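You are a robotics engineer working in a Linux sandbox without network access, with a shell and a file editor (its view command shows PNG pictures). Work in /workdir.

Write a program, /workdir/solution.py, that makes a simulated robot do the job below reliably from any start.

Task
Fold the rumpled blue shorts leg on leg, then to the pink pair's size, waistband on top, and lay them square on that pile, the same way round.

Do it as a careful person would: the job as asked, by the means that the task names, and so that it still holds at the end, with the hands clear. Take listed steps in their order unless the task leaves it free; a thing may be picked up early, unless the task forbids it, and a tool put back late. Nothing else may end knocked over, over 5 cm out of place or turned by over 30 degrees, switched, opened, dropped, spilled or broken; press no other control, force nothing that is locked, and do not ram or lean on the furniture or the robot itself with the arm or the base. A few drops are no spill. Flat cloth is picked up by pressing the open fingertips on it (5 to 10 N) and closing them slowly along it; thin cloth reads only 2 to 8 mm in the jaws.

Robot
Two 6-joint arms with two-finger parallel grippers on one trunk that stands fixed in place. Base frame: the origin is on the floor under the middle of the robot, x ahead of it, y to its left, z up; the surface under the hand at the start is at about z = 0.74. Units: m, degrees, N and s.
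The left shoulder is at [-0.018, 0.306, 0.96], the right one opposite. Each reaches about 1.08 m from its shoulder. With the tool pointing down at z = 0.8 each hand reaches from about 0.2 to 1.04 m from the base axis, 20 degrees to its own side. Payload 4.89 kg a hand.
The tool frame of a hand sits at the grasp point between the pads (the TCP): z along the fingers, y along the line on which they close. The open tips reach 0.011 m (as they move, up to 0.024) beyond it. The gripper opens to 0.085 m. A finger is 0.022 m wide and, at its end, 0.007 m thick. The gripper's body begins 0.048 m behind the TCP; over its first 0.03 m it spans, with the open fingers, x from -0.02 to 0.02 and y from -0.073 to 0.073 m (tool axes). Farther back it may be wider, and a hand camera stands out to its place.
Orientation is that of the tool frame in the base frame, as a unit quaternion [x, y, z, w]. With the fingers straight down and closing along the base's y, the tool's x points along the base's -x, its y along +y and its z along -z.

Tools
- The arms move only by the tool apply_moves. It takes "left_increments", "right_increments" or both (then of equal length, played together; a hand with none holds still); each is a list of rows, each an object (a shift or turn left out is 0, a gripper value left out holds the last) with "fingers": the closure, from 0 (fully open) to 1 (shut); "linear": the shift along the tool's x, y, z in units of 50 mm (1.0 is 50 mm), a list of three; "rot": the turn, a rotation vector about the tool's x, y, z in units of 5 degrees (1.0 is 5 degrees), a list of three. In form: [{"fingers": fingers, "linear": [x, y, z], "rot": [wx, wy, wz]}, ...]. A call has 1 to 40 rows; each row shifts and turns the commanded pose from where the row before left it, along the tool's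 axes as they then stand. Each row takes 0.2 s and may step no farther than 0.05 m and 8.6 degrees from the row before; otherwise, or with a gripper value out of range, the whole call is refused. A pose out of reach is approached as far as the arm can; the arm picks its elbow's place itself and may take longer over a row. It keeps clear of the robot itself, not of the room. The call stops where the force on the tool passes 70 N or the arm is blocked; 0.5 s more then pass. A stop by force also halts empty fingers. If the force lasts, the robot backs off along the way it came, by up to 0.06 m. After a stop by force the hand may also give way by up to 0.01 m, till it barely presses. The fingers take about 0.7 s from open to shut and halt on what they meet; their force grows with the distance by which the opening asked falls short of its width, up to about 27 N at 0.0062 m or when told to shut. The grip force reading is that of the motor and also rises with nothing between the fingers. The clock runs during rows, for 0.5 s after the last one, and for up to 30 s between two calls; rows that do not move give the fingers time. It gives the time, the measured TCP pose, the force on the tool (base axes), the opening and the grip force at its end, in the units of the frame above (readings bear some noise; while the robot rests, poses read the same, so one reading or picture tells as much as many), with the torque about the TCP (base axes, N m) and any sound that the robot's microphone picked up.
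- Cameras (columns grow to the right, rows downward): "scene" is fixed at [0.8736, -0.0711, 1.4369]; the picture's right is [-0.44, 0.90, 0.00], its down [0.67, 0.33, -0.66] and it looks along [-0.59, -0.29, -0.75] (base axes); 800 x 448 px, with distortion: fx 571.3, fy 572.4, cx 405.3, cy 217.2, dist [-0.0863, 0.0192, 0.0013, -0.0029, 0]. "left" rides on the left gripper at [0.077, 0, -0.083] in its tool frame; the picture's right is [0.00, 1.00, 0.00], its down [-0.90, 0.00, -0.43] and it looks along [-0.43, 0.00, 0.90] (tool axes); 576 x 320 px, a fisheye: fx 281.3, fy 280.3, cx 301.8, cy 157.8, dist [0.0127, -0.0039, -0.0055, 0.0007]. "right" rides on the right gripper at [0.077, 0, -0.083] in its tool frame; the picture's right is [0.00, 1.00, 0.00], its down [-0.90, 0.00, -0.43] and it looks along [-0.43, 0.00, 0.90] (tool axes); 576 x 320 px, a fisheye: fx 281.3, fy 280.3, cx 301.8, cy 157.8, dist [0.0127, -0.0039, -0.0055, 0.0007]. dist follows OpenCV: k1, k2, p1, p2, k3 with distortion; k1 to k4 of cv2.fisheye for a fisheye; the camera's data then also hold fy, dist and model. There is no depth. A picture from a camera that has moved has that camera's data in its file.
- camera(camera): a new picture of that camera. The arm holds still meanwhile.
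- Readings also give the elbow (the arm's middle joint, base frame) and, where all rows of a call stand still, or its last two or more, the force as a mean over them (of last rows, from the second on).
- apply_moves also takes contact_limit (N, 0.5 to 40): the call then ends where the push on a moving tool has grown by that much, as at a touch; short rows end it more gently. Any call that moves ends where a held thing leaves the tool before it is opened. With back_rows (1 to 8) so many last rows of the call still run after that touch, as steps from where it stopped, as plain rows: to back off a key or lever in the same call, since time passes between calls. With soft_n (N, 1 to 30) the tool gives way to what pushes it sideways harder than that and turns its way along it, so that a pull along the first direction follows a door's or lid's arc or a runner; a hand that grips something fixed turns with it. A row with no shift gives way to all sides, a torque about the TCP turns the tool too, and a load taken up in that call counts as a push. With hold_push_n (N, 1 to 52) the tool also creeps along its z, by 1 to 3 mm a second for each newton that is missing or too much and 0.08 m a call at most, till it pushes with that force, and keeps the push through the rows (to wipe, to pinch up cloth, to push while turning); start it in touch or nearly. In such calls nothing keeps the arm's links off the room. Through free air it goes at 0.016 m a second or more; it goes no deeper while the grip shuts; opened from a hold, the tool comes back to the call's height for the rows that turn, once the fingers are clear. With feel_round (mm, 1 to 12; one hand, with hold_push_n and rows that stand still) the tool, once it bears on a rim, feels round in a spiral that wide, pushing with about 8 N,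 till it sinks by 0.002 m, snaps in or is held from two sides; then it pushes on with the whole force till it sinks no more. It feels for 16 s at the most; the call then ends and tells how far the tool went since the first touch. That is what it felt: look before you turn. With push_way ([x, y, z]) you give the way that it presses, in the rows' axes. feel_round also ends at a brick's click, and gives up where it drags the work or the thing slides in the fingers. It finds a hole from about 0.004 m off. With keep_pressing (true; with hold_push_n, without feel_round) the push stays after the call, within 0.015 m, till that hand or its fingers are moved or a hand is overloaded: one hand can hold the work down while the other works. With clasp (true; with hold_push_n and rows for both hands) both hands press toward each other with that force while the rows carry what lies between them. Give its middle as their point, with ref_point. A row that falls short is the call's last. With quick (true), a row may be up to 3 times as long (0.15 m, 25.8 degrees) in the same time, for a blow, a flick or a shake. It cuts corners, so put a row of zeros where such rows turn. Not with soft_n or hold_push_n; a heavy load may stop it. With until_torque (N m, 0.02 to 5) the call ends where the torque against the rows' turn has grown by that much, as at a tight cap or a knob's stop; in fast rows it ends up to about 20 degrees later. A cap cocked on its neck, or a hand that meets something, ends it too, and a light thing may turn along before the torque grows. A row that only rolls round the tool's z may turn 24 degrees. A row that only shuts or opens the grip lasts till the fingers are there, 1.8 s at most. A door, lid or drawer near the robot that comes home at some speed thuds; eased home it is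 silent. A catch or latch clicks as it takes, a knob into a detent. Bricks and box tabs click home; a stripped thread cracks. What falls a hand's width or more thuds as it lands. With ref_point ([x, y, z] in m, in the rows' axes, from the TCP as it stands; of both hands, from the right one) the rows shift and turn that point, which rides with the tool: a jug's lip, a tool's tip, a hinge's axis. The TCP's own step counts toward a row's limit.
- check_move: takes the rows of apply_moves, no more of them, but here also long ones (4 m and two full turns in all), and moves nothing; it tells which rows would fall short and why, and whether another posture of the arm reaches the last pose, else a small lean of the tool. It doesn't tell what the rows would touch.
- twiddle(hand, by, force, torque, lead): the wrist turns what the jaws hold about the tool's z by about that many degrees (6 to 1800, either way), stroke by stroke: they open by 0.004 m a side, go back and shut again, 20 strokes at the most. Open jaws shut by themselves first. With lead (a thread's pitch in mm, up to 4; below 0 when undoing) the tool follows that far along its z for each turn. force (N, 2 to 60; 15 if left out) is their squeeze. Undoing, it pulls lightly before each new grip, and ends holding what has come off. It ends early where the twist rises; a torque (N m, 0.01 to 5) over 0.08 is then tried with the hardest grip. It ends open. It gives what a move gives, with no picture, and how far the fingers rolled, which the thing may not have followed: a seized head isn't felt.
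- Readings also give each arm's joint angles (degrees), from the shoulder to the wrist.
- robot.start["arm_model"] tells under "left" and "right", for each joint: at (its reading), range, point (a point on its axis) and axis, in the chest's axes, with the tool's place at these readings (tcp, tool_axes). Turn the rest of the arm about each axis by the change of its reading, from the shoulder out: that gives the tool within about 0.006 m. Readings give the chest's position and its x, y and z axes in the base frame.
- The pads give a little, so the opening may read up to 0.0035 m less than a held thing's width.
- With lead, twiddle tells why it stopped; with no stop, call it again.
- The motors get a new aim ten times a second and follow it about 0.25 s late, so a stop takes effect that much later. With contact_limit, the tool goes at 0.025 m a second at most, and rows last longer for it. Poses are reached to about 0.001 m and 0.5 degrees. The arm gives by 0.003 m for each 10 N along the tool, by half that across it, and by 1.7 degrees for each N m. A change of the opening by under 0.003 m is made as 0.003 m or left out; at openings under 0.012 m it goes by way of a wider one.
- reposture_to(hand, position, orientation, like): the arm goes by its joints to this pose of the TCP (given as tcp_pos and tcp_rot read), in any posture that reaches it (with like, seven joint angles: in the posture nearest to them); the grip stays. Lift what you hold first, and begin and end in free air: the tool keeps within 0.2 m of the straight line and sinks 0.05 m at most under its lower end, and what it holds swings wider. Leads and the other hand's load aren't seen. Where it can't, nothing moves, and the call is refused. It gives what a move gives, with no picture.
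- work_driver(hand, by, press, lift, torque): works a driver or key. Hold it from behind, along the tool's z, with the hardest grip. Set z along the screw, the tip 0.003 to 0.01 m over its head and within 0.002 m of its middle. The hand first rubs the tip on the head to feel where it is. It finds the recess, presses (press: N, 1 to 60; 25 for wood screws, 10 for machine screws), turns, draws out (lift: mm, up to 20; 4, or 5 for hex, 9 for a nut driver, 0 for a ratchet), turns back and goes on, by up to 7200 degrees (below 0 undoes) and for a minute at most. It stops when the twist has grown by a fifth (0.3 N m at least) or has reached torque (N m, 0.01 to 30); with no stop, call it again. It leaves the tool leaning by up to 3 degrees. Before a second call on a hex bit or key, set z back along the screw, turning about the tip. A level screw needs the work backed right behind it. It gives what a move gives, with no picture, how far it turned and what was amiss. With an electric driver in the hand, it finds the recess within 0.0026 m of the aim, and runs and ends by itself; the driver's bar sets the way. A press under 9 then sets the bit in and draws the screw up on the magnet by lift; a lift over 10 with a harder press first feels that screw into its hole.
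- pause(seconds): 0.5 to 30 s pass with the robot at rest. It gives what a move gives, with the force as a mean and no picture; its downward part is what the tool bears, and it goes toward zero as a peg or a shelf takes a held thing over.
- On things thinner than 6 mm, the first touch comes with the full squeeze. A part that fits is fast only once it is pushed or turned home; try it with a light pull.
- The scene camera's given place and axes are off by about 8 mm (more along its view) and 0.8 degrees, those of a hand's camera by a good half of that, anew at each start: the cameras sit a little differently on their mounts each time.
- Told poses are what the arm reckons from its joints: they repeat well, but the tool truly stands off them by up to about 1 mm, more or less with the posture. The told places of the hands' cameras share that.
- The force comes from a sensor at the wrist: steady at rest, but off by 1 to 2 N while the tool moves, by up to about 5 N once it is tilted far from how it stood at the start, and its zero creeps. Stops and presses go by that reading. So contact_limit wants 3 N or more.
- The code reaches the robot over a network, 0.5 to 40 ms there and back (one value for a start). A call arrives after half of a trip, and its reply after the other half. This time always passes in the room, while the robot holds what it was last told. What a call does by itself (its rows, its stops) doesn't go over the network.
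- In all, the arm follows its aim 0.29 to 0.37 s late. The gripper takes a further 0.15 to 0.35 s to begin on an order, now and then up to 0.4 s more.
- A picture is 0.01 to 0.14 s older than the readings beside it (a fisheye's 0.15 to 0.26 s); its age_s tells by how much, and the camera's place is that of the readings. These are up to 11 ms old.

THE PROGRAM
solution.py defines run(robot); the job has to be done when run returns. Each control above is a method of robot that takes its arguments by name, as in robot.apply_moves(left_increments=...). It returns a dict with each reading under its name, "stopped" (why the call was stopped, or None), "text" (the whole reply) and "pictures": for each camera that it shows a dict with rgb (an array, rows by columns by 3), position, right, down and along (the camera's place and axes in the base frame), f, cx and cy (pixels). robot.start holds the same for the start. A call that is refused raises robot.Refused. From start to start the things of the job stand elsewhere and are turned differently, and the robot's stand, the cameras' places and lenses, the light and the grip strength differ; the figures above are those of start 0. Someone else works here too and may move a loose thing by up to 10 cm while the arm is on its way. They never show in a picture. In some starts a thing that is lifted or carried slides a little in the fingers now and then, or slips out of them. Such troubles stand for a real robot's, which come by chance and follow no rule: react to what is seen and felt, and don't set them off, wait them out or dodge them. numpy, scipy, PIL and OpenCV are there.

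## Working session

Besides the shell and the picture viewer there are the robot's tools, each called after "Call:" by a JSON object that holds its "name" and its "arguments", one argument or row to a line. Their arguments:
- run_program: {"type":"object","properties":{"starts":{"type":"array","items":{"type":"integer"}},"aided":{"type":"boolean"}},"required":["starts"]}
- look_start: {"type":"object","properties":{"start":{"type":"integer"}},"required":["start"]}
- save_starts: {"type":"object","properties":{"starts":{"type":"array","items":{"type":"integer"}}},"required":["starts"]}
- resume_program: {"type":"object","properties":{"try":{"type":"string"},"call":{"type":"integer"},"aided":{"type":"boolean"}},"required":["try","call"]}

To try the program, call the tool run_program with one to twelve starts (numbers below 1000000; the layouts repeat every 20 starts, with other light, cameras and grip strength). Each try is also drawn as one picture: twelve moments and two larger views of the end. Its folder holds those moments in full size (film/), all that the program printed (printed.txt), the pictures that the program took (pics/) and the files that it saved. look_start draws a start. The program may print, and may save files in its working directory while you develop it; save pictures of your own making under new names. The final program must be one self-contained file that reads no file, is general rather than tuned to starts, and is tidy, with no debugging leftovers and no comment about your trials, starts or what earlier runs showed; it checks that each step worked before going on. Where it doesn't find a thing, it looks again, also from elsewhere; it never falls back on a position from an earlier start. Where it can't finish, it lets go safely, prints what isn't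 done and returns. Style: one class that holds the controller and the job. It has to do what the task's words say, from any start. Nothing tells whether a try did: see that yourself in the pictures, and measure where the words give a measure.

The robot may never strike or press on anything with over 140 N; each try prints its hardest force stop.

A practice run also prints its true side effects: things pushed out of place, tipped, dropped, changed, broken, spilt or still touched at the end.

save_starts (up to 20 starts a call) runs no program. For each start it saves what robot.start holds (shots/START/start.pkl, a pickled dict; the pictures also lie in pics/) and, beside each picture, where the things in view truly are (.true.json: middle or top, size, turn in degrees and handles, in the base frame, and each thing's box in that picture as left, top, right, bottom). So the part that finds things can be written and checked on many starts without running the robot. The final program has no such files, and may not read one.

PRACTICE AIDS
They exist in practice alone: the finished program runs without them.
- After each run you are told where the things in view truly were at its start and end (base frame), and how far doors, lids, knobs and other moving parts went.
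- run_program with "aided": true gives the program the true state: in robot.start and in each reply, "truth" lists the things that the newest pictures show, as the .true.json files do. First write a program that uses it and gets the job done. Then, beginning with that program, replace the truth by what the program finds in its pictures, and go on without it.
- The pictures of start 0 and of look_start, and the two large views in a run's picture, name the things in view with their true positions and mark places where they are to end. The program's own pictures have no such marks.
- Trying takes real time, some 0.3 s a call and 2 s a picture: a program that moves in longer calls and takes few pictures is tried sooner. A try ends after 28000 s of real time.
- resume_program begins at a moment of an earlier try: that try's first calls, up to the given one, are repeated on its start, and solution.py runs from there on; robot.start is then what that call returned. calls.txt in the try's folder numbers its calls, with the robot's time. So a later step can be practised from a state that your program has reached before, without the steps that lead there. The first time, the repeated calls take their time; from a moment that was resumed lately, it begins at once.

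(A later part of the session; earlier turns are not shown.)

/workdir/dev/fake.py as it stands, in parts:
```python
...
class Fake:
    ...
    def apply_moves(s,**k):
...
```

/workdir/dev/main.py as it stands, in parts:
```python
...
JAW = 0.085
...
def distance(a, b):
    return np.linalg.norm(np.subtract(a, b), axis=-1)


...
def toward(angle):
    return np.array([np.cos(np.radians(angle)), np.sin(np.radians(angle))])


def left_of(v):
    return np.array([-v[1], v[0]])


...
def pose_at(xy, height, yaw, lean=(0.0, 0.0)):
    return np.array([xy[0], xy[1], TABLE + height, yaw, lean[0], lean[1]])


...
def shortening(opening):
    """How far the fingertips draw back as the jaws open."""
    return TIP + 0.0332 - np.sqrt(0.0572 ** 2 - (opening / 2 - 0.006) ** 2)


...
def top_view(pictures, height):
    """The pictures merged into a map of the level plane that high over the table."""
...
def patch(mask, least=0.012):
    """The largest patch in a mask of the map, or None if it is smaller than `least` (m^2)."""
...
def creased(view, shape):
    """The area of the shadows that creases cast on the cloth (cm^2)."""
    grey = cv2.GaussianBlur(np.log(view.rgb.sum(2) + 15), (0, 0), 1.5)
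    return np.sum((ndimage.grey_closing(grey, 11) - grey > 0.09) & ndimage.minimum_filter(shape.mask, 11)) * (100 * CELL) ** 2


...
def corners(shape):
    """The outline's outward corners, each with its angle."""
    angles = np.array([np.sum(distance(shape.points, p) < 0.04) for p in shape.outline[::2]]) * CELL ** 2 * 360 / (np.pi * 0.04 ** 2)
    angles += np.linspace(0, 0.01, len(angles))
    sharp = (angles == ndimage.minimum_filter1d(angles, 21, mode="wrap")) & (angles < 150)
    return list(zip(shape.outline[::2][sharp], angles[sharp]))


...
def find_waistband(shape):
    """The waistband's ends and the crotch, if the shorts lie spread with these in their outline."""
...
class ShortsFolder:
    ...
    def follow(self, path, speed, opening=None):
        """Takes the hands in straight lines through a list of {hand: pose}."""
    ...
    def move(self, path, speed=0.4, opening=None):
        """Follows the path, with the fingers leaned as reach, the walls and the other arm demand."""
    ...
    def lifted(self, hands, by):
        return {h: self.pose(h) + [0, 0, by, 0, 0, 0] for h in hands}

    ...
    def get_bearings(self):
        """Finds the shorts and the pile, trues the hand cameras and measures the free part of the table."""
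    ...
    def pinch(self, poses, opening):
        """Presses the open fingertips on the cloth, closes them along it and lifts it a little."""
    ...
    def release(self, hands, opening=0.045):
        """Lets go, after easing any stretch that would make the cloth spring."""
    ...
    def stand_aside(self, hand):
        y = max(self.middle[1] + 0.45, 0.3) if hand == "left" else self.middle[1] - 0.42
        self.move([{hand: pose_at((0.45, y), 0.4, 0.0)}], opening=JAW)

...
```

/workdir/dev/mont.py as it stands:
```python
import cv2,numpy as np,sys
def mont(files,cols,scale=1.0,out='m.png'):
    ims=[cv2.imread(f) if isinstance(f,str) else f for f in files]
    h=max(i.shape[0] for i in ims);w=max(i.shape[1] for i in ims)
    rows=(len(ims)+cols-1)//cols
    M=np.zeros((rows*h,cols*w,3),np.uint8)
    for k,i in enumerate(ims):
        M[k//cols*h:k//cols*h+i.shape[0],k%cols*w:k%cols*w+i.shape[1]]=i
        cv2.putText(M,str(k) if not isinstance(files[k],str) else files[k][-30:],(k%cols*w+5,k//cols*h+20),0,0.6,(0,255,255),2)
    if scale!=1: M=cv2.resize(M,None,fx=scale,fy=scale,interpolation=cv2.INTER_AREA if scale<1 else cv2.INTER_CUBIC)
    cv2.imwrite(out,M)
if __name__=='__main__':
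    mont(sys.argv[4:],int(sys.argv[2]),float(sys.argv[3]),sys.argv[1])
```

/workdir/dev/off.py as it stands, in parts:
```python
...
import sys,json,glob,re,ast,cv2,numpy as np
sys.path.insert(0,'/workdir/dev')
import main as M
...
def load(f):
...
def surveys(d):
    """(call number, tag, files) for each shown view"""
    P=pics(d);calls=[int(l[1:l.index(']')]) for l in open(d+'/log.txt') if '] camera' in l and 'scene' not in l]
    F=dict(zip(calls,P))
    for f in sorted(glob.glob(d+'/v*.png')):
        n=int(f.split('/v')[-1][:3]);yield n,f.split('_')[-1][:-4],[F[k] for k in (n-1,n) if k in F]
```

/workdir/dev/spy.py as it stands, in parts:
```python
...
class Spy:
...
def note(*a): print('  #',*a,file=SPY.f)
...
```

```bash
cd /workdir && grep -m3 -A0 -E 'reach|meet' runs/027_start33/log.txt | cut -c1-400; cat > dev/t_force.py <<'E'
def run(robot):
    robot=Spy(robot);j=ShortsFolder(robot);j.get_bearings()
    j.stand_aside('right');stops=[]
    def send(rows,**o):
        j.state=robot.apply_moves(**{h+"_increments":r for h,r in rows.items()},**o)
        if j.state['stopped']: stops.append(j.state['stopped'][11:17])
    j.send=send
    for xy,yaw,pitch in (((.30,.36),0,-16),((.36,.36),0,0),((.36,.36),0,-16),((.50,.33),0,-16),((.50,.33),0,-8),((.50,.33),79,-24),((.50,.33),0,0),((.31,.16),0,0),((.31,.16),0,-16),((.75,.2),0,16),((.72,-.1),0,24)):
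        p=pose_at(xy,.003+.011*abs(np.sin(np.radians(pitch))),yaw,pitch*toward(yaw))
        for k in range(3):
            try: j.pinch({'left':p},.04)
            except Setback as e: stops.append(str(e)[7:11])
            j.release(['left'])
        note(xy,yaw,pitch,stops);stops.clear()
E
cat dev/main.py dev/spy.py dev/t_force.py > solution.py
```

```text
[22 t=20 r=26] left=5 | l [0.285, 0.323, 0.806] F[0.5, 0.8, 0.2] w40.5 g0 !!left hand out of reach, approached as far as the arm can: row 2 (row 2: the arm would meet the robot's body; short by 0.009 m and 2.0 degrees)
```

Call:
{"name": "run_program", "arguments": {
  "starts": [33],
  "aided": true
}}

```text
start 33: the program ran to its end; ended at 455 s after 224 calls; force stops 7, the hardest at 70 N; side effects: none; picture: runs/028_start33/film.png
truly, at the start (base frame, m): blue shorts middle [0.526, 0.079, 0.762], its own corners (two of the hem, then the upper outer ends) [[0.52, 0.06, 0.741], [0.573, 0.16, 0.741], [0.446, 0.079, 0.778], [0.622, 0.118, 0.741]], the middle of its top edge [0.568, 0.127, 0.741], 28% lying open; orange miniature middle [0.583, 0.457, 0.768], turned -95.0 degrees; white miniature middle [0.519, 0.457, 0.768], turned -84.0 degrees; folded pink shorts middle [0.472, -0.416, 0.764], turned -89.0 degrees; teal miniature middle [0.455, 0.457, 0.768], turned -86.0 degrees; folded grey shorts middle [0.454, -0.431, 0.748], turned -91.0 degrees; blue miniature middle [0.583, 0.521, 0.768], turned -87.0 degrees; red miniature middle [0.519, 0.521, 0.768], turned -89.0 degrees; purple miniature middle [0.455, 0.521, 0.768], turned -91.0 degrees; ribboned lid middle [0.352, 0.52, 0.769], turned 0.0 degrees; green miniature middle [0.583, 0.585, 0.768], turned -92.0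 degrees; pink miniature middle [0.519, 0.585, 0.768], turned -94.0 degrees; yellow miniature middle [0.455, 0.585, 0.768], turned -96.0 degrees
truly, at the end (base frame, m): blue shorts middle [0.526, 0.079, 0.762], its own corners (two of the hem, then the upper outer ends) [[0.52, 0.06, 0.741], [0.573, 0.16, 0.741], [0.446, 0.079, 0.778], [0.622, 0.118, 0.741]], the middle of its top edge [0.568, 0.127, 0.741], 28% lying open; folded pink shorts middle [0.472, -0.416, 0.764], turned -89.0 degrees; folded grey shorts middle [0.454, -0.431, 0.748], turned -91.0 degrees
```

```bash
cd /workdir && grep '#' runs/028_start33/log.txt | cut -c1-200
```

```text
  # (0.3, 0.36) 0 -16 ['row 3 ', 'has ', 'row 5 ', 'has ', 'row 1 ', 'has ']
  # (0.36, 0.36) 0 0 ['row 3 ', 'has ', 'row 5 ', 'has ', 'row 3 ', 'has ']
  # (0.36, 0.36) 0 -16 ['has ', 'has ', 'row 14', 'has ']
  # (0.5, 0.33) 0 -16 ['has ', 'has ', 'has ']
  # (0.5, 0.33) 0 -8 ['has ', 'has ', 'has ']
  # (0.5, 0.33) 79 -24 ['has ', 'has ', 'has ']
  # (0.5, 0.33) 0 0 ['has ', 'has ', 'has ']
  # (0.31, 0.16) 0 0 ['row 4 ', 'has ', 'has ', 'row 5 ', 'has ']
  # (0.31, 0.16) 0 -16 ['has ', 'has ', 'has ']
  # (0.75, 0.2) 0 16 ['has ', 'has ', 'has ']
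  # (0.72, -0.1) 0 24 ['has ', 'has ', 'has ']
```

```bash
cd /workdir && cat > dev/t_force.py <<'E'
def run(robot):
    robot=Spy(robot);j=ShortsFolder(robot);j.get_bearings()
    j.stand_aside('right');stops=[]
    def send(rows,**o):
        j.state=robot.apply_moves(**{h+"_increments":r for h,r in rows.items()},**o)
        if j.state['stopped']: stops.append(tag+j.state['stopped'][15:17])
    j.send=send
    W=[*np.linspace(.04,.014,5),0.]
    comp=lambda k:[{"fingers":1-b/JAW,"linear":[0,0,k*(shortening(b)-shortening(a))/.05]} for a,b in zip(W,W[1:])]
    for mode in ('still','std','light','push','fingers','once','yaw90','over'):
      for xy in ((.36,.36),(.31,.16),(.37,.33),(.33,.25)):
        p=pose_at(xy,.003,90 if mode=='yaw90' else 0)-[0,0,shortening(.04),0,0,0];tag='a'
        j.move([{'left':p+[0,0,.05,0,0,0]}],opening=.04);j.follow([{'left':p+[0,0,z,0,0,0]} for z in(.01,.003,0)],.2)
        tag='p';send({'left':[{}]*4},hold_push_n=3 if mode=='light' else 7);F=j.state['left_ft_force'][2];tag='c'
        if mode=='still': send({'left':[{}]*20})
        elif mode=='push': send({'left':[{'fingers':1-b/JAW} for b in W[1:]]},hold_push_n=7)
        elif mode=='fingers': send({'left':[{'fingers':1-b/JAW} for b in W[1:]]})
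        elif mode=='once': send({'left':[{'fingers':1.}]})
        else: send({'left':comp(2 if mode=='over' else 1)+[{}]*5})
        stops.append((F,j.state['left_ft_force'][2]));tag='l';j.move([j.lifted(['left'],.05)])
      note(mode,stops);stops.clear()
E
cat dev/main.py dev/spy.py dev/t_force.py > solution.py
```

```text
(no output)
```

Call:
{"name": "run_program", "arguments": {
  "starts": [33],
  "aided": true
}}

```text
start 33: the program crashed; ended at 162 s after 105 calls; force stops 9, the hardest at 70 N; side effects: none; picture: runs/029_start33/film.png
truly, at the start (base frame, m): blue shorts middle [0.526, 0.079, 0.762], its own corners (two of the hem, then the upper outer ends) [[0.52, 0.06, 0.741], [0.573, 0.16, 0.741], [0.446, 0.079, 0.778], [0.622, 0.118, 0.741]], the middle of its top edge [0.568, 0.127, 0.741], 28% lying open; orange miniature middle [0.583, 0.457, 0.768], turned -95.0 degrees; white miniature middle [0.519, 0.457, 0.768], turned -84.0 degrees; folded pink shorts middle [0.472, -0.416, 0.764], turned -89.0 degrees; teal miniature middle [0.455, 0.457, 0.768], turned -86.0 degrees; folded grey shorts middle [0.454, -0.431, 0.748], turned -91.0 degrees; blue miniature middle [0.583, 0.521, 0.768], turned -87.0 degrees; red miniature middle [0.519, 0.521, 0.768], turned -89.0 degrees; purple miniature middle [0.455, 0.521, 0.768], turned -91.0 degrees; ribboned lid middle [0.352, 0.52, 0.769], turned 0.0 degrees; green miniature middle [0.583, 0.585, 0.768], turned -92.0 degrees; pink miniature middle [0.519, 0.585, 0.768], turned -94.0 degrees; yellow miniature middle [0.455, 0.585, 0.768], turned -96.0 degrees
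truly, at the end (base frame, m): blue shorts middle [0.526, 0.079, 0.762], its own corners (two of the hem, then the upper outer ends) [[0.52, 0.06, 0.741], [0.573, 0.16, 0.741], [0.446, 0.079, 0.778], [0.622, 0.118, 0.741]], the middle of its top edge [0.568, 0.127, 0.741], 28% lying open; teal miniature middle [0.455, 0.457, 0.768], turned -86.0 degrees; ribboned lid middle [0.352, 0.52, 0.769], turned 0.0 degrees; white miniature middle [0.519, 0.457, 0.768], turned -84.0 degrees; purple miniature middle [0.455, 0.521, 0.768], turned -91.0 degrees; red miniature middle [0.519, 0.521, 0.768], turned -89.0 degrees; orange miniature middle [0.583, 0.457, 0.768], turned -95.0 degrees; yellow miniature middle [0.455, 0.585, 0.768], turned -96.0 degrees; blue miniature middle [0.583, 0.521, 0.768], turned -87.0 degrees; pink miniature middle [0.519, 0.585, 0.768], turned -94.0 degrees; green miniature middle [0.583, 0.585, 0.768], turned -92.0 degrees; folded pink shorts middle [0.472, -0.416, 0.764], turned -89.0 degrees; folded grey shorts middle [0.454, -0.431, 0.748], turned -91.0 degrees
Traceback (most recent call last):
  File "solution.py", line 748, in run
    stops.append((F,j.state['left_ft_force'][2]));tag='l';j.move([j.lifted(['left'],.05)])
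                                                          ~~~~~~^^^^^^^^^^^^^^^^^^^^^^^^^^
  File "solution.py", line 374, in move
    self.follow(steps, speed, opening)
    ~~~~~~~~~~~^^^^^^^^^^^^^^^^^^^^^^^
  File "solution.py", line 364, in follow
    raise Setback("a hand fell short of its goal")
<run_path>.Setback: a hand fell short of its goal
```

```bash
cd /workdir && grep '#' runs/029_start33/log.txt | cut -c1-200
```

```text
  # still [(6.9, 7.0), (8.8, 8.8), (9.7, 9.6), (6.5, 6.4)]
  # std ['c4 ', (10.4, 1.3), 'c3 ', (9.0, 1.9), 'c6 ', (8.9, 1.7), 'c5 ', (9.4, 0.8)]
  # light [(0.3, 2.0), (1.2, 2.2), (0.7, 0.6), (1.6, 0.9)]
  # push ['c4 ', (10.1, 1.9), (8.5, 6.8), 'c5 ', (7.8, 0.5), 'c4 ', (9.9, 0.5)]
```

```bash
cd /workdir
for s in 0 2 3 6 7 8 18; do grep '^    T' runs/025_start$s/log.txt | tail -1 | sed 's/.*top/top/' | cut -c1-140; done
cat >> dev/off.py <<'E'
def truths(d):
    T={};n=0
    for l in open(d+'/log.txt'):
        if l.startswith('['): n=int(re.match(r'\[(\d+)',l)[1])
        if l.startswith('    T'):
            m=re.match(r'    T (\[\[.*?\]\]) (\[.*?\]) (\S+) top (\S+)',l);T[n]=(np.array(eval(m[1])+[eval(m[2])]),float(m[4]))
    return T
E
cat > /tmp/a.py <<'E'
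import sys,pickle;sys.path.insert(0,'/workdir/dev')
from off import *
DB=[]
for d in sorted(glob.glob('runs/02[56]_*')):
  T=truths(d)
  for n,tag,fs in surveys(d):
    if len(fs)<2: continue
    v=M.top_view([load(f) for f in fs],.008);s=M.patch(v.blue);s.creases=M.creased(v,s);del s.mask
    DB.append((d[5:],n,tag,s,T[max(k for k in T if k<=n)]))
pickle.dump(DB,open('/tmp/db.pkl','wb'))
E
python3 /tmp/a.py; cat > /tmp/b.py <<'E'
import sys,pickle;sys.path.insert(0,'/workdir/dev')
from off import *
for d,n,tag,s,(T,top) in pickle.load(open('/tmp/db.pkl','rb')):
    cs=M.corners(s);w=M.find_waistband(s)
    near=[min(cs,key=lambda c:M.distance(c[0],p[:2])) for p in T[2:4]];err=[round(1000*M.distance(c[0],p[:2])) for c,p in zip(near,T[2:4])]
    L=M.distance(near[0][0],near[1][0])
    if w or (max(err)<60 and L>.25):
        print(d,n,'err',err,'ang',[int(c[1]) for c in near],'L%.3f'%L,'A%.3f'%s.area,'c%d'%s.creases,'top',top,'FOUND L%.3f cr%.3f,%.3f'%(M.distance(*w.ends),(w.crotch-w.middle)@w.down,(w.crotch-w.middle)@M.left_of(w.down)) if w else '')
E
python3 /tmp/b.py
```

```text
top 0.809 [[0.674, -0.637, 0.785], [0.405, -0.615, 0.79], [0.394, -0.905, 0.785], [0.561, -0.927, 0.776]]
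top 0.816 [[0.614, -0.445, 0.793], [0.344, -0.412, 0.798], [0.341, -0.69, 0.793], [0.53, -0.705, 0.781]]
top 0.803 [[0.558, -0.821, 0.778], [0.673, -0.528, 0.791], [0.396, -0.52, 0.796], [0.392, -0.81, 0.792]]
top 0.809 [[0.467, -0.509, 0.792], [0.556, -0.215, 0.78], [0.297, -0.213, 0.803], [0.301, -0.504, 0.787]]
top 0.808 [[0.783, -0.314, 0.77], [0.49, -0.309, 0.797], [0.494, -0.598, 0.786], [0.776, -0.514, 0.78]]
top 0.807 [[0.776, -0.33, 0.789], [0.501, -0.322, 0.791], [0.502, -0.595, 0.781], [0.685, -0.6, 0.784]]
top 0.823 [[0.782, -0.604, 0.816], [0.866, -0.334, 0.788], [0.591, -0.321, 0.782], [0.6, -0.581, 0.797]]
025_start0 38 err [5, 7] ang [107, 108] L0.366 A0.135 c21 top 0.77 FOUND L0.366 cr0.274,0.022
025_start0 51 err [13, 5] ang [91, 102] L0.362 A0.222 c20 top 0.783 FOUND L0.362 cr0.280,-0.005
025_start1 102 err [0, 12] ang [101, 117] L0.353 A0.164 c33 top 0.777 FOUND L0.353 cr0.276,-0.002
025_start1 116 err [4, 11] ang [99, 112] L0.350 A0.208 c52 top 0.775 FOUND L0.350 cr0.261,-0.001
025_start1 161 err [6, 12] ang [92, 111] L0.176 A0.132 c74 top 0.784 FOUND L0.393 cr0.282,-0.011
025_start13 60 err [31, 19] ang [106, 68] L0.316 A0.116 c67 top 0.785 
025_start13 99 err [4, 10] ang [116, 92] L0.368 A0.153 c35 top 0.779 FOUND L0.368 cr0.262,0.005
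025_start13 114 err [11, 4] ang [98, 105] L0.368 A0.208 c14 top 0.779 FOUND L0.368 cr0.263,-0.009
025_start14 93 err [25, 13] ang [114, 101] L0.352 A0.153 c43 top 0.772 FOUND L0.352 cr0.256,-0.002
025_start14 107 err [29, 15] ang [123, 92] L0.364 A0.199 c76 top 0.78 FOUND L0.364 cr0.275,0.014
025_start16 153 err [14, 27] ang [102, 93] L0.328 A0.150 c88 top 0.789 FOUND L0.328 cr0.247,0.021
025_start18 37 err [4, 4] ang [111, 105] L0.366 A0.136 c13 top 0.774 FOUND L0.366 cr0.277,0.026
025_start18 51 err [28, 1] ang [123, 102] L0.346 A0.212 c59 top 0.784 FOUND L0.346 cr0.260,0.022
025_start2 86 err [5, 3] ang [112, 105] L0.368 A0.172 c47 top 0.778 FOUND L0.368 cr0.271,-0.008
025_start2 99 err [0, 3] ang [108, 107] L0.368 A0.211 c4 top 0.772 FOUND L0.368 cr0.271,0.009
025_start3 76 err [2, 7] ang [101, 107] L0.370 A0.167 c36 top 0.769 FOUND L0.370 cr0.266,-0.001
025_start3 90 err [3, 6] ang [106, 102] L0.360 A0.193 c11 top 0.777 FOUND L0.360 cr0.268,0.000
025_start3 104 err [0, 8] ang [99, 100] L0.364 A0.217 c1 top 0.769 FOUND L0.364 cr0.281,-0.002
025_start5 87 err [49, 5] ang [129, 112] L0.312 A0.148 c45 top 0.779 FOUND L0.312 cr0.268,-0.026
025_start5 100 err [52, 1] ang [149, 101] L0.310 A0.183 c60 top 0.791 
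025_start5 136 err [42, 8] ang [145, 105] L0.318 A0.158 c33 top 0.775 
025_start6 39 err [6, 5] ang [108, 113] L0.364 A0.134 c17 top 0.775 FOUND L0.364 cr0.281,0.011
025_start6 54 err [2, 4] ang [106, 113] L0.366 A0.218 c8 top 0.765 FOUND L0.366 cr0.269,-0.015
025_start7 61 err [16, 39] ang [124, 108] L0.347 A0.127 c67 top 0.788 
025_start7 101 err [5, 7] ang [111, 111] L0.366 A0.159 c37 top 0.779 FOUND L0.366 cr0.261,0.020
025_start7 114 err [15, 6] ang [107, 83] L0.370 A0.211 c18 top 0.775 FOUND L0.370 cr0.264,-0.022
025_start8 50 err [9, 8] ang [108, 107] L0.351 A0.136 c83 top 0.784 
025_start8 69 err [7, 12] ang [98, 118] L0.337 A0.100 c58 top 0.792 
025_start8 88 err [15, 4] ang [102, 108] L0.358 A0.167 c46 top 0.778 FOUND L0.358 cr0.271,-0.009
025_start8 102 err [11, 4] ang [102, 104] L0.360 A0.209 c3 top 0.773 FOUND L0.360 cr0.271,0.001
026_start21 79 err [7, 1] ang [108, 112] L0.358 A0.164 c34 top 0.792 FOUND L0.358 cr0.271,-0.002
026_start21 91 err [9, 2] ang [83, 100] L0.346 A0.157 c54 top 0.792 FOUND L0.346 cr0.274,0.002
026_start21 105 err [47, 34] ang [146, 134] L0.378 A0.188 c49 top 0.774 
026_start21 137 err [6, 27] ang [89, 141] L0.359 A0.156 c52 top 0.78 
026_start23 36 err [2, 54] ang [105, 135] L0.311 A0.131 c14 top 0.771 FOUND L0.311 cr0.284,0.043
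026_start23 52 err [52, 56] ang [113, 120] L0.298 A0.186 c97 top 0.78 
026_start23 66 err [41, 56] ang [134, 139] L0.316 A0.145 c59 top 0.8 FOUND L0.316 cr0.232,-0.012
026_start23 82 err [38, 53] ang [127, 117] L0.304 A0.177 c88 top 0.786 FOUND L0.304 cr0.237,-0.025
026_start23 98 err [41, 38] ang [115, 117] L0.290 A0.173 c73 top 0.785 
026_start23 128 err [4, 40] ang [92, 120] L0.312 A0.162 c47 top 0.778 FOUND L0.312 cr0.256,0.027
026_start23 144 err [21, 33] ang [120, 117] L0.298 A0.190 c111 top 0.796 
026_start26 37 err [4, 5] ang [107, 108] L0.366 A0.137 c19 top 0.771 FOUND L0.366 cr0.278,0.017
026_start26 52 err [50, 52] ang [131, 127] L0.362 A0.141 c35 top 0.796 
026_start26 73 err [5, 45] ang [97, 145] L0.375 A0.143 c85 top 0.787 
026_start26 154 err [2, 10] ang [127, 149] L0.297 A0.099 c37 top 0.794 
026_start27 38 err [4, 56] ang [106, 132] L0.309 A0.132 c18 top 0.775 FOUND L0.309 cr0.283,0.038
026_start27 49 err [9, 57] ang [77, 120] L0.300 A0.130 c39 top 0.775 
026_start27 60 err [5, 52] ang [117, 126] L0.298 A0.132 c19 top 0.777 
026_start27 141 err [7, 7] ang [95, 114] L0.362 A0.168 c31 top 0.776 FOUND L0.362 cr0.264,0.014
026_start27 156 err [47, 42] ang [133, 139] L0.366 A0.199 c31 top 0.774 FOUND L0.381 cr0.238,0.036
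026_start27 173 err [105, 41] ang [134, 114] L0.423 A0.177 c23 top 0.774 FOUND L0.319 cr0.254,-0.037
026_start33 88 err [4, 6] ang [108, 108] L0.363 A0.168 c55 top 0.782 FOUND L0.363 cr0.265,-0.005
026_start33 102 err [42, 36] ang [141, 128] L0.362 A0.207 c61 top 0.785 
026_start33 117 err [34, 39] ang [141, 130] L0.368 A0.208 c38 top 0.778 
026_start33 132 err [33, 36] ang [122, 132] L0.354 A0.210 c47 top 0.786 FOUND L0.354 cr0.243,0.001
026_start33 145 err [40, 34] ang [108, 123] L0.340 A0.156 c78 top 0.794 FOUND L0.340 cr0.241,-0.007
026_start33 160 err [40, 40] ang [132, 130] L0.346 A0.202 c83 top 0.776 FOUND L0.346 cr0.234,-0.005
026_start38 77 err [43, 14] ang [139, 122] L0.388 A0.130 c77 top 0.801 
026_start38 150 err [4, 17] ang [115, 146] L0.370 A0.110 c73 top 0.789 
```

```bash
cd /workdir && grep -E '^\[(159|16[0-9]|170) ' runs/026_start27/log.txt | cut -c1-170; python3 - <<'E'
import json
for o in json.load(open('shots/2/pics/000_scene.true.json'))['things']:
    if 'shorts' in o['name']: print(o)
E
ls runs/026_start27/film; python3 dev/mont.py dev/m1.png 3 .6 $(ls runs/026_start27/film/*.png runs/026_start27/film/*.jpg 2>/dev/null| sort | tail -5) runs/026_start27/v173*
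```

```text
[159 t=304 r=1491] right=4 hold_push_n=7 | r [0.776, -0.258, 0.765] F[-1.7, 0.5, 6.6] w40.8 g0
[160 t=310 r=1537] left=15 right=15 | l [0.458, -0.147, 0.786] F[0.1, 0.3, -0.1] w4.0 g25 | r [0.775, -0.258, 0.783] F[0.0, 0.7, -0.5] w4.0 g10
[161 t=312 r=1543] right=2 | r [0.775, -0.258, 0.783] F[-0.1, 0.6, -0.2] w3.6 g26
[162 t=317 r=1566] left=20 right=20 | l [0.556, 0.198, 1.293] F[-0.2, -0.5, -1.5] w4.0 g25 | r [0.559, -0.13, 1.294] F[-0.3, 1.0, -0.8] w3.6 g26
[163 t=317 r=1569] left=1 right=1 | l [0.558, 0.203, 1.293] F[-0.2, -0.6, -1.7] w4.0 g26 | r [0.559, -0.135, 1.293] F[-0.3, 1.4, -0.6] w3.6 g26
[164 t=318 r=1573] left=1 right=1 | l [0.559, 0.206, 1.293] F[0.5, -0.9, -1.6] w4.0 g26 | r [0.557, -0.139, 1.292] F[-0.8, 1.8, -0.8] w3.6 g26
[165 t=319 r=1576] left=1 right=1 | l [0.558, 0.21, 1.293] F[-0.1, -1.9, -1.3] w4.0 g26 | r [0.558, -0.141, 1.293] F[-0.1, 2.4, -0.9] w3.6 g27
[166 t=320 r=1580] left=1 right=1 | l [0.558, 0.214, 1.294] F[0.0, -3.0, -1.9] w4.0 g26 | r [0.558, -0.145, 1.293] F[-0.6, 3.7, -0.9] w3.6 g26
[167 t=325 r=1605] left=17 right=17 quick=True | l [0.455, 0.211, 0.776] F[0.3, -1.0, 0.7] w4.0 g26 | r [0.457, -0.145, 0.776] F[-0.4, 1.4, 0.7] w3.2 g26
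[168 t=327 r=1612] left=1 right=1 | l [0.455, 0.211, 0.776] F[0.2, 0.3, 0.3] w45.2 g0 | r [0.457, -0.145, 0.776] F[-0.2, 0.6, 0.3] w45.2 g0
[169 t=328 r=1615] left=3 right=3 | l [0.456, 0.211, 0.875] F[0.3, 0.2, 0.1] w45.2 g0 | r [0.457, -0.145, 0.875] F[-0.5, 0.5, -0.4] w45.2 g0
[170 t=332 r=1617] left=15 right=15 quick=True | l [0.698, 0.282, 1.179] F[-1.1, 0.5, 0.3] w85.2 g0 | r [0.698, -0.185, 1.18] F[-0.3, 1.2, -0.1] w85.2 g0
{'name': 'blue shorts', 'centre': [0.498, -0.071, 0.762], 'corners': [[0.646, -0.053, 0.748], [0.464, 0.086, 0.754], [0.344, -0.111, 0.743], [0.624, -0.238, 0.747]], 'top_z': 0.816, 'own_corners': [[0.49, -0.089, 0.741], [0.55, 0.008, 0.741], [0.418, -0.067, 0.778], [0.595, -0.037, 0.741]], 'lies_open': 0.28, 'neck': [0.542, -0.026, 0.741], 'box': [269, 275, 445, 460]}
{'name': 'folded pink shorts', 'centre': [0.472, -0.566, 0.764], 'size': [0.317, 0.278, 0.016], 'yaw': -89.0, 'tilt': 0, 'foot_top_z': [0.756, 0.772], 'box': [358, 122, 517, 236]}
{'name': 'folded grey shorts', 'centre': [0.454, -0.58, 0.748], 'size': [0.317, 0.278, 0.016], 'yaw': -91.0, 'tilt': 0, 'foot_top_z': [0.737, 0.758], 'box': [360, 150, 520, 241]}
00_0s.png
01_19s.png
02_41s.png
03_58s.png
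04_83s.png
05_108s.png
06_139s.png
07_171s.png
08_205s.png
09_242s.png
10_286s.png
11_333s.png
```

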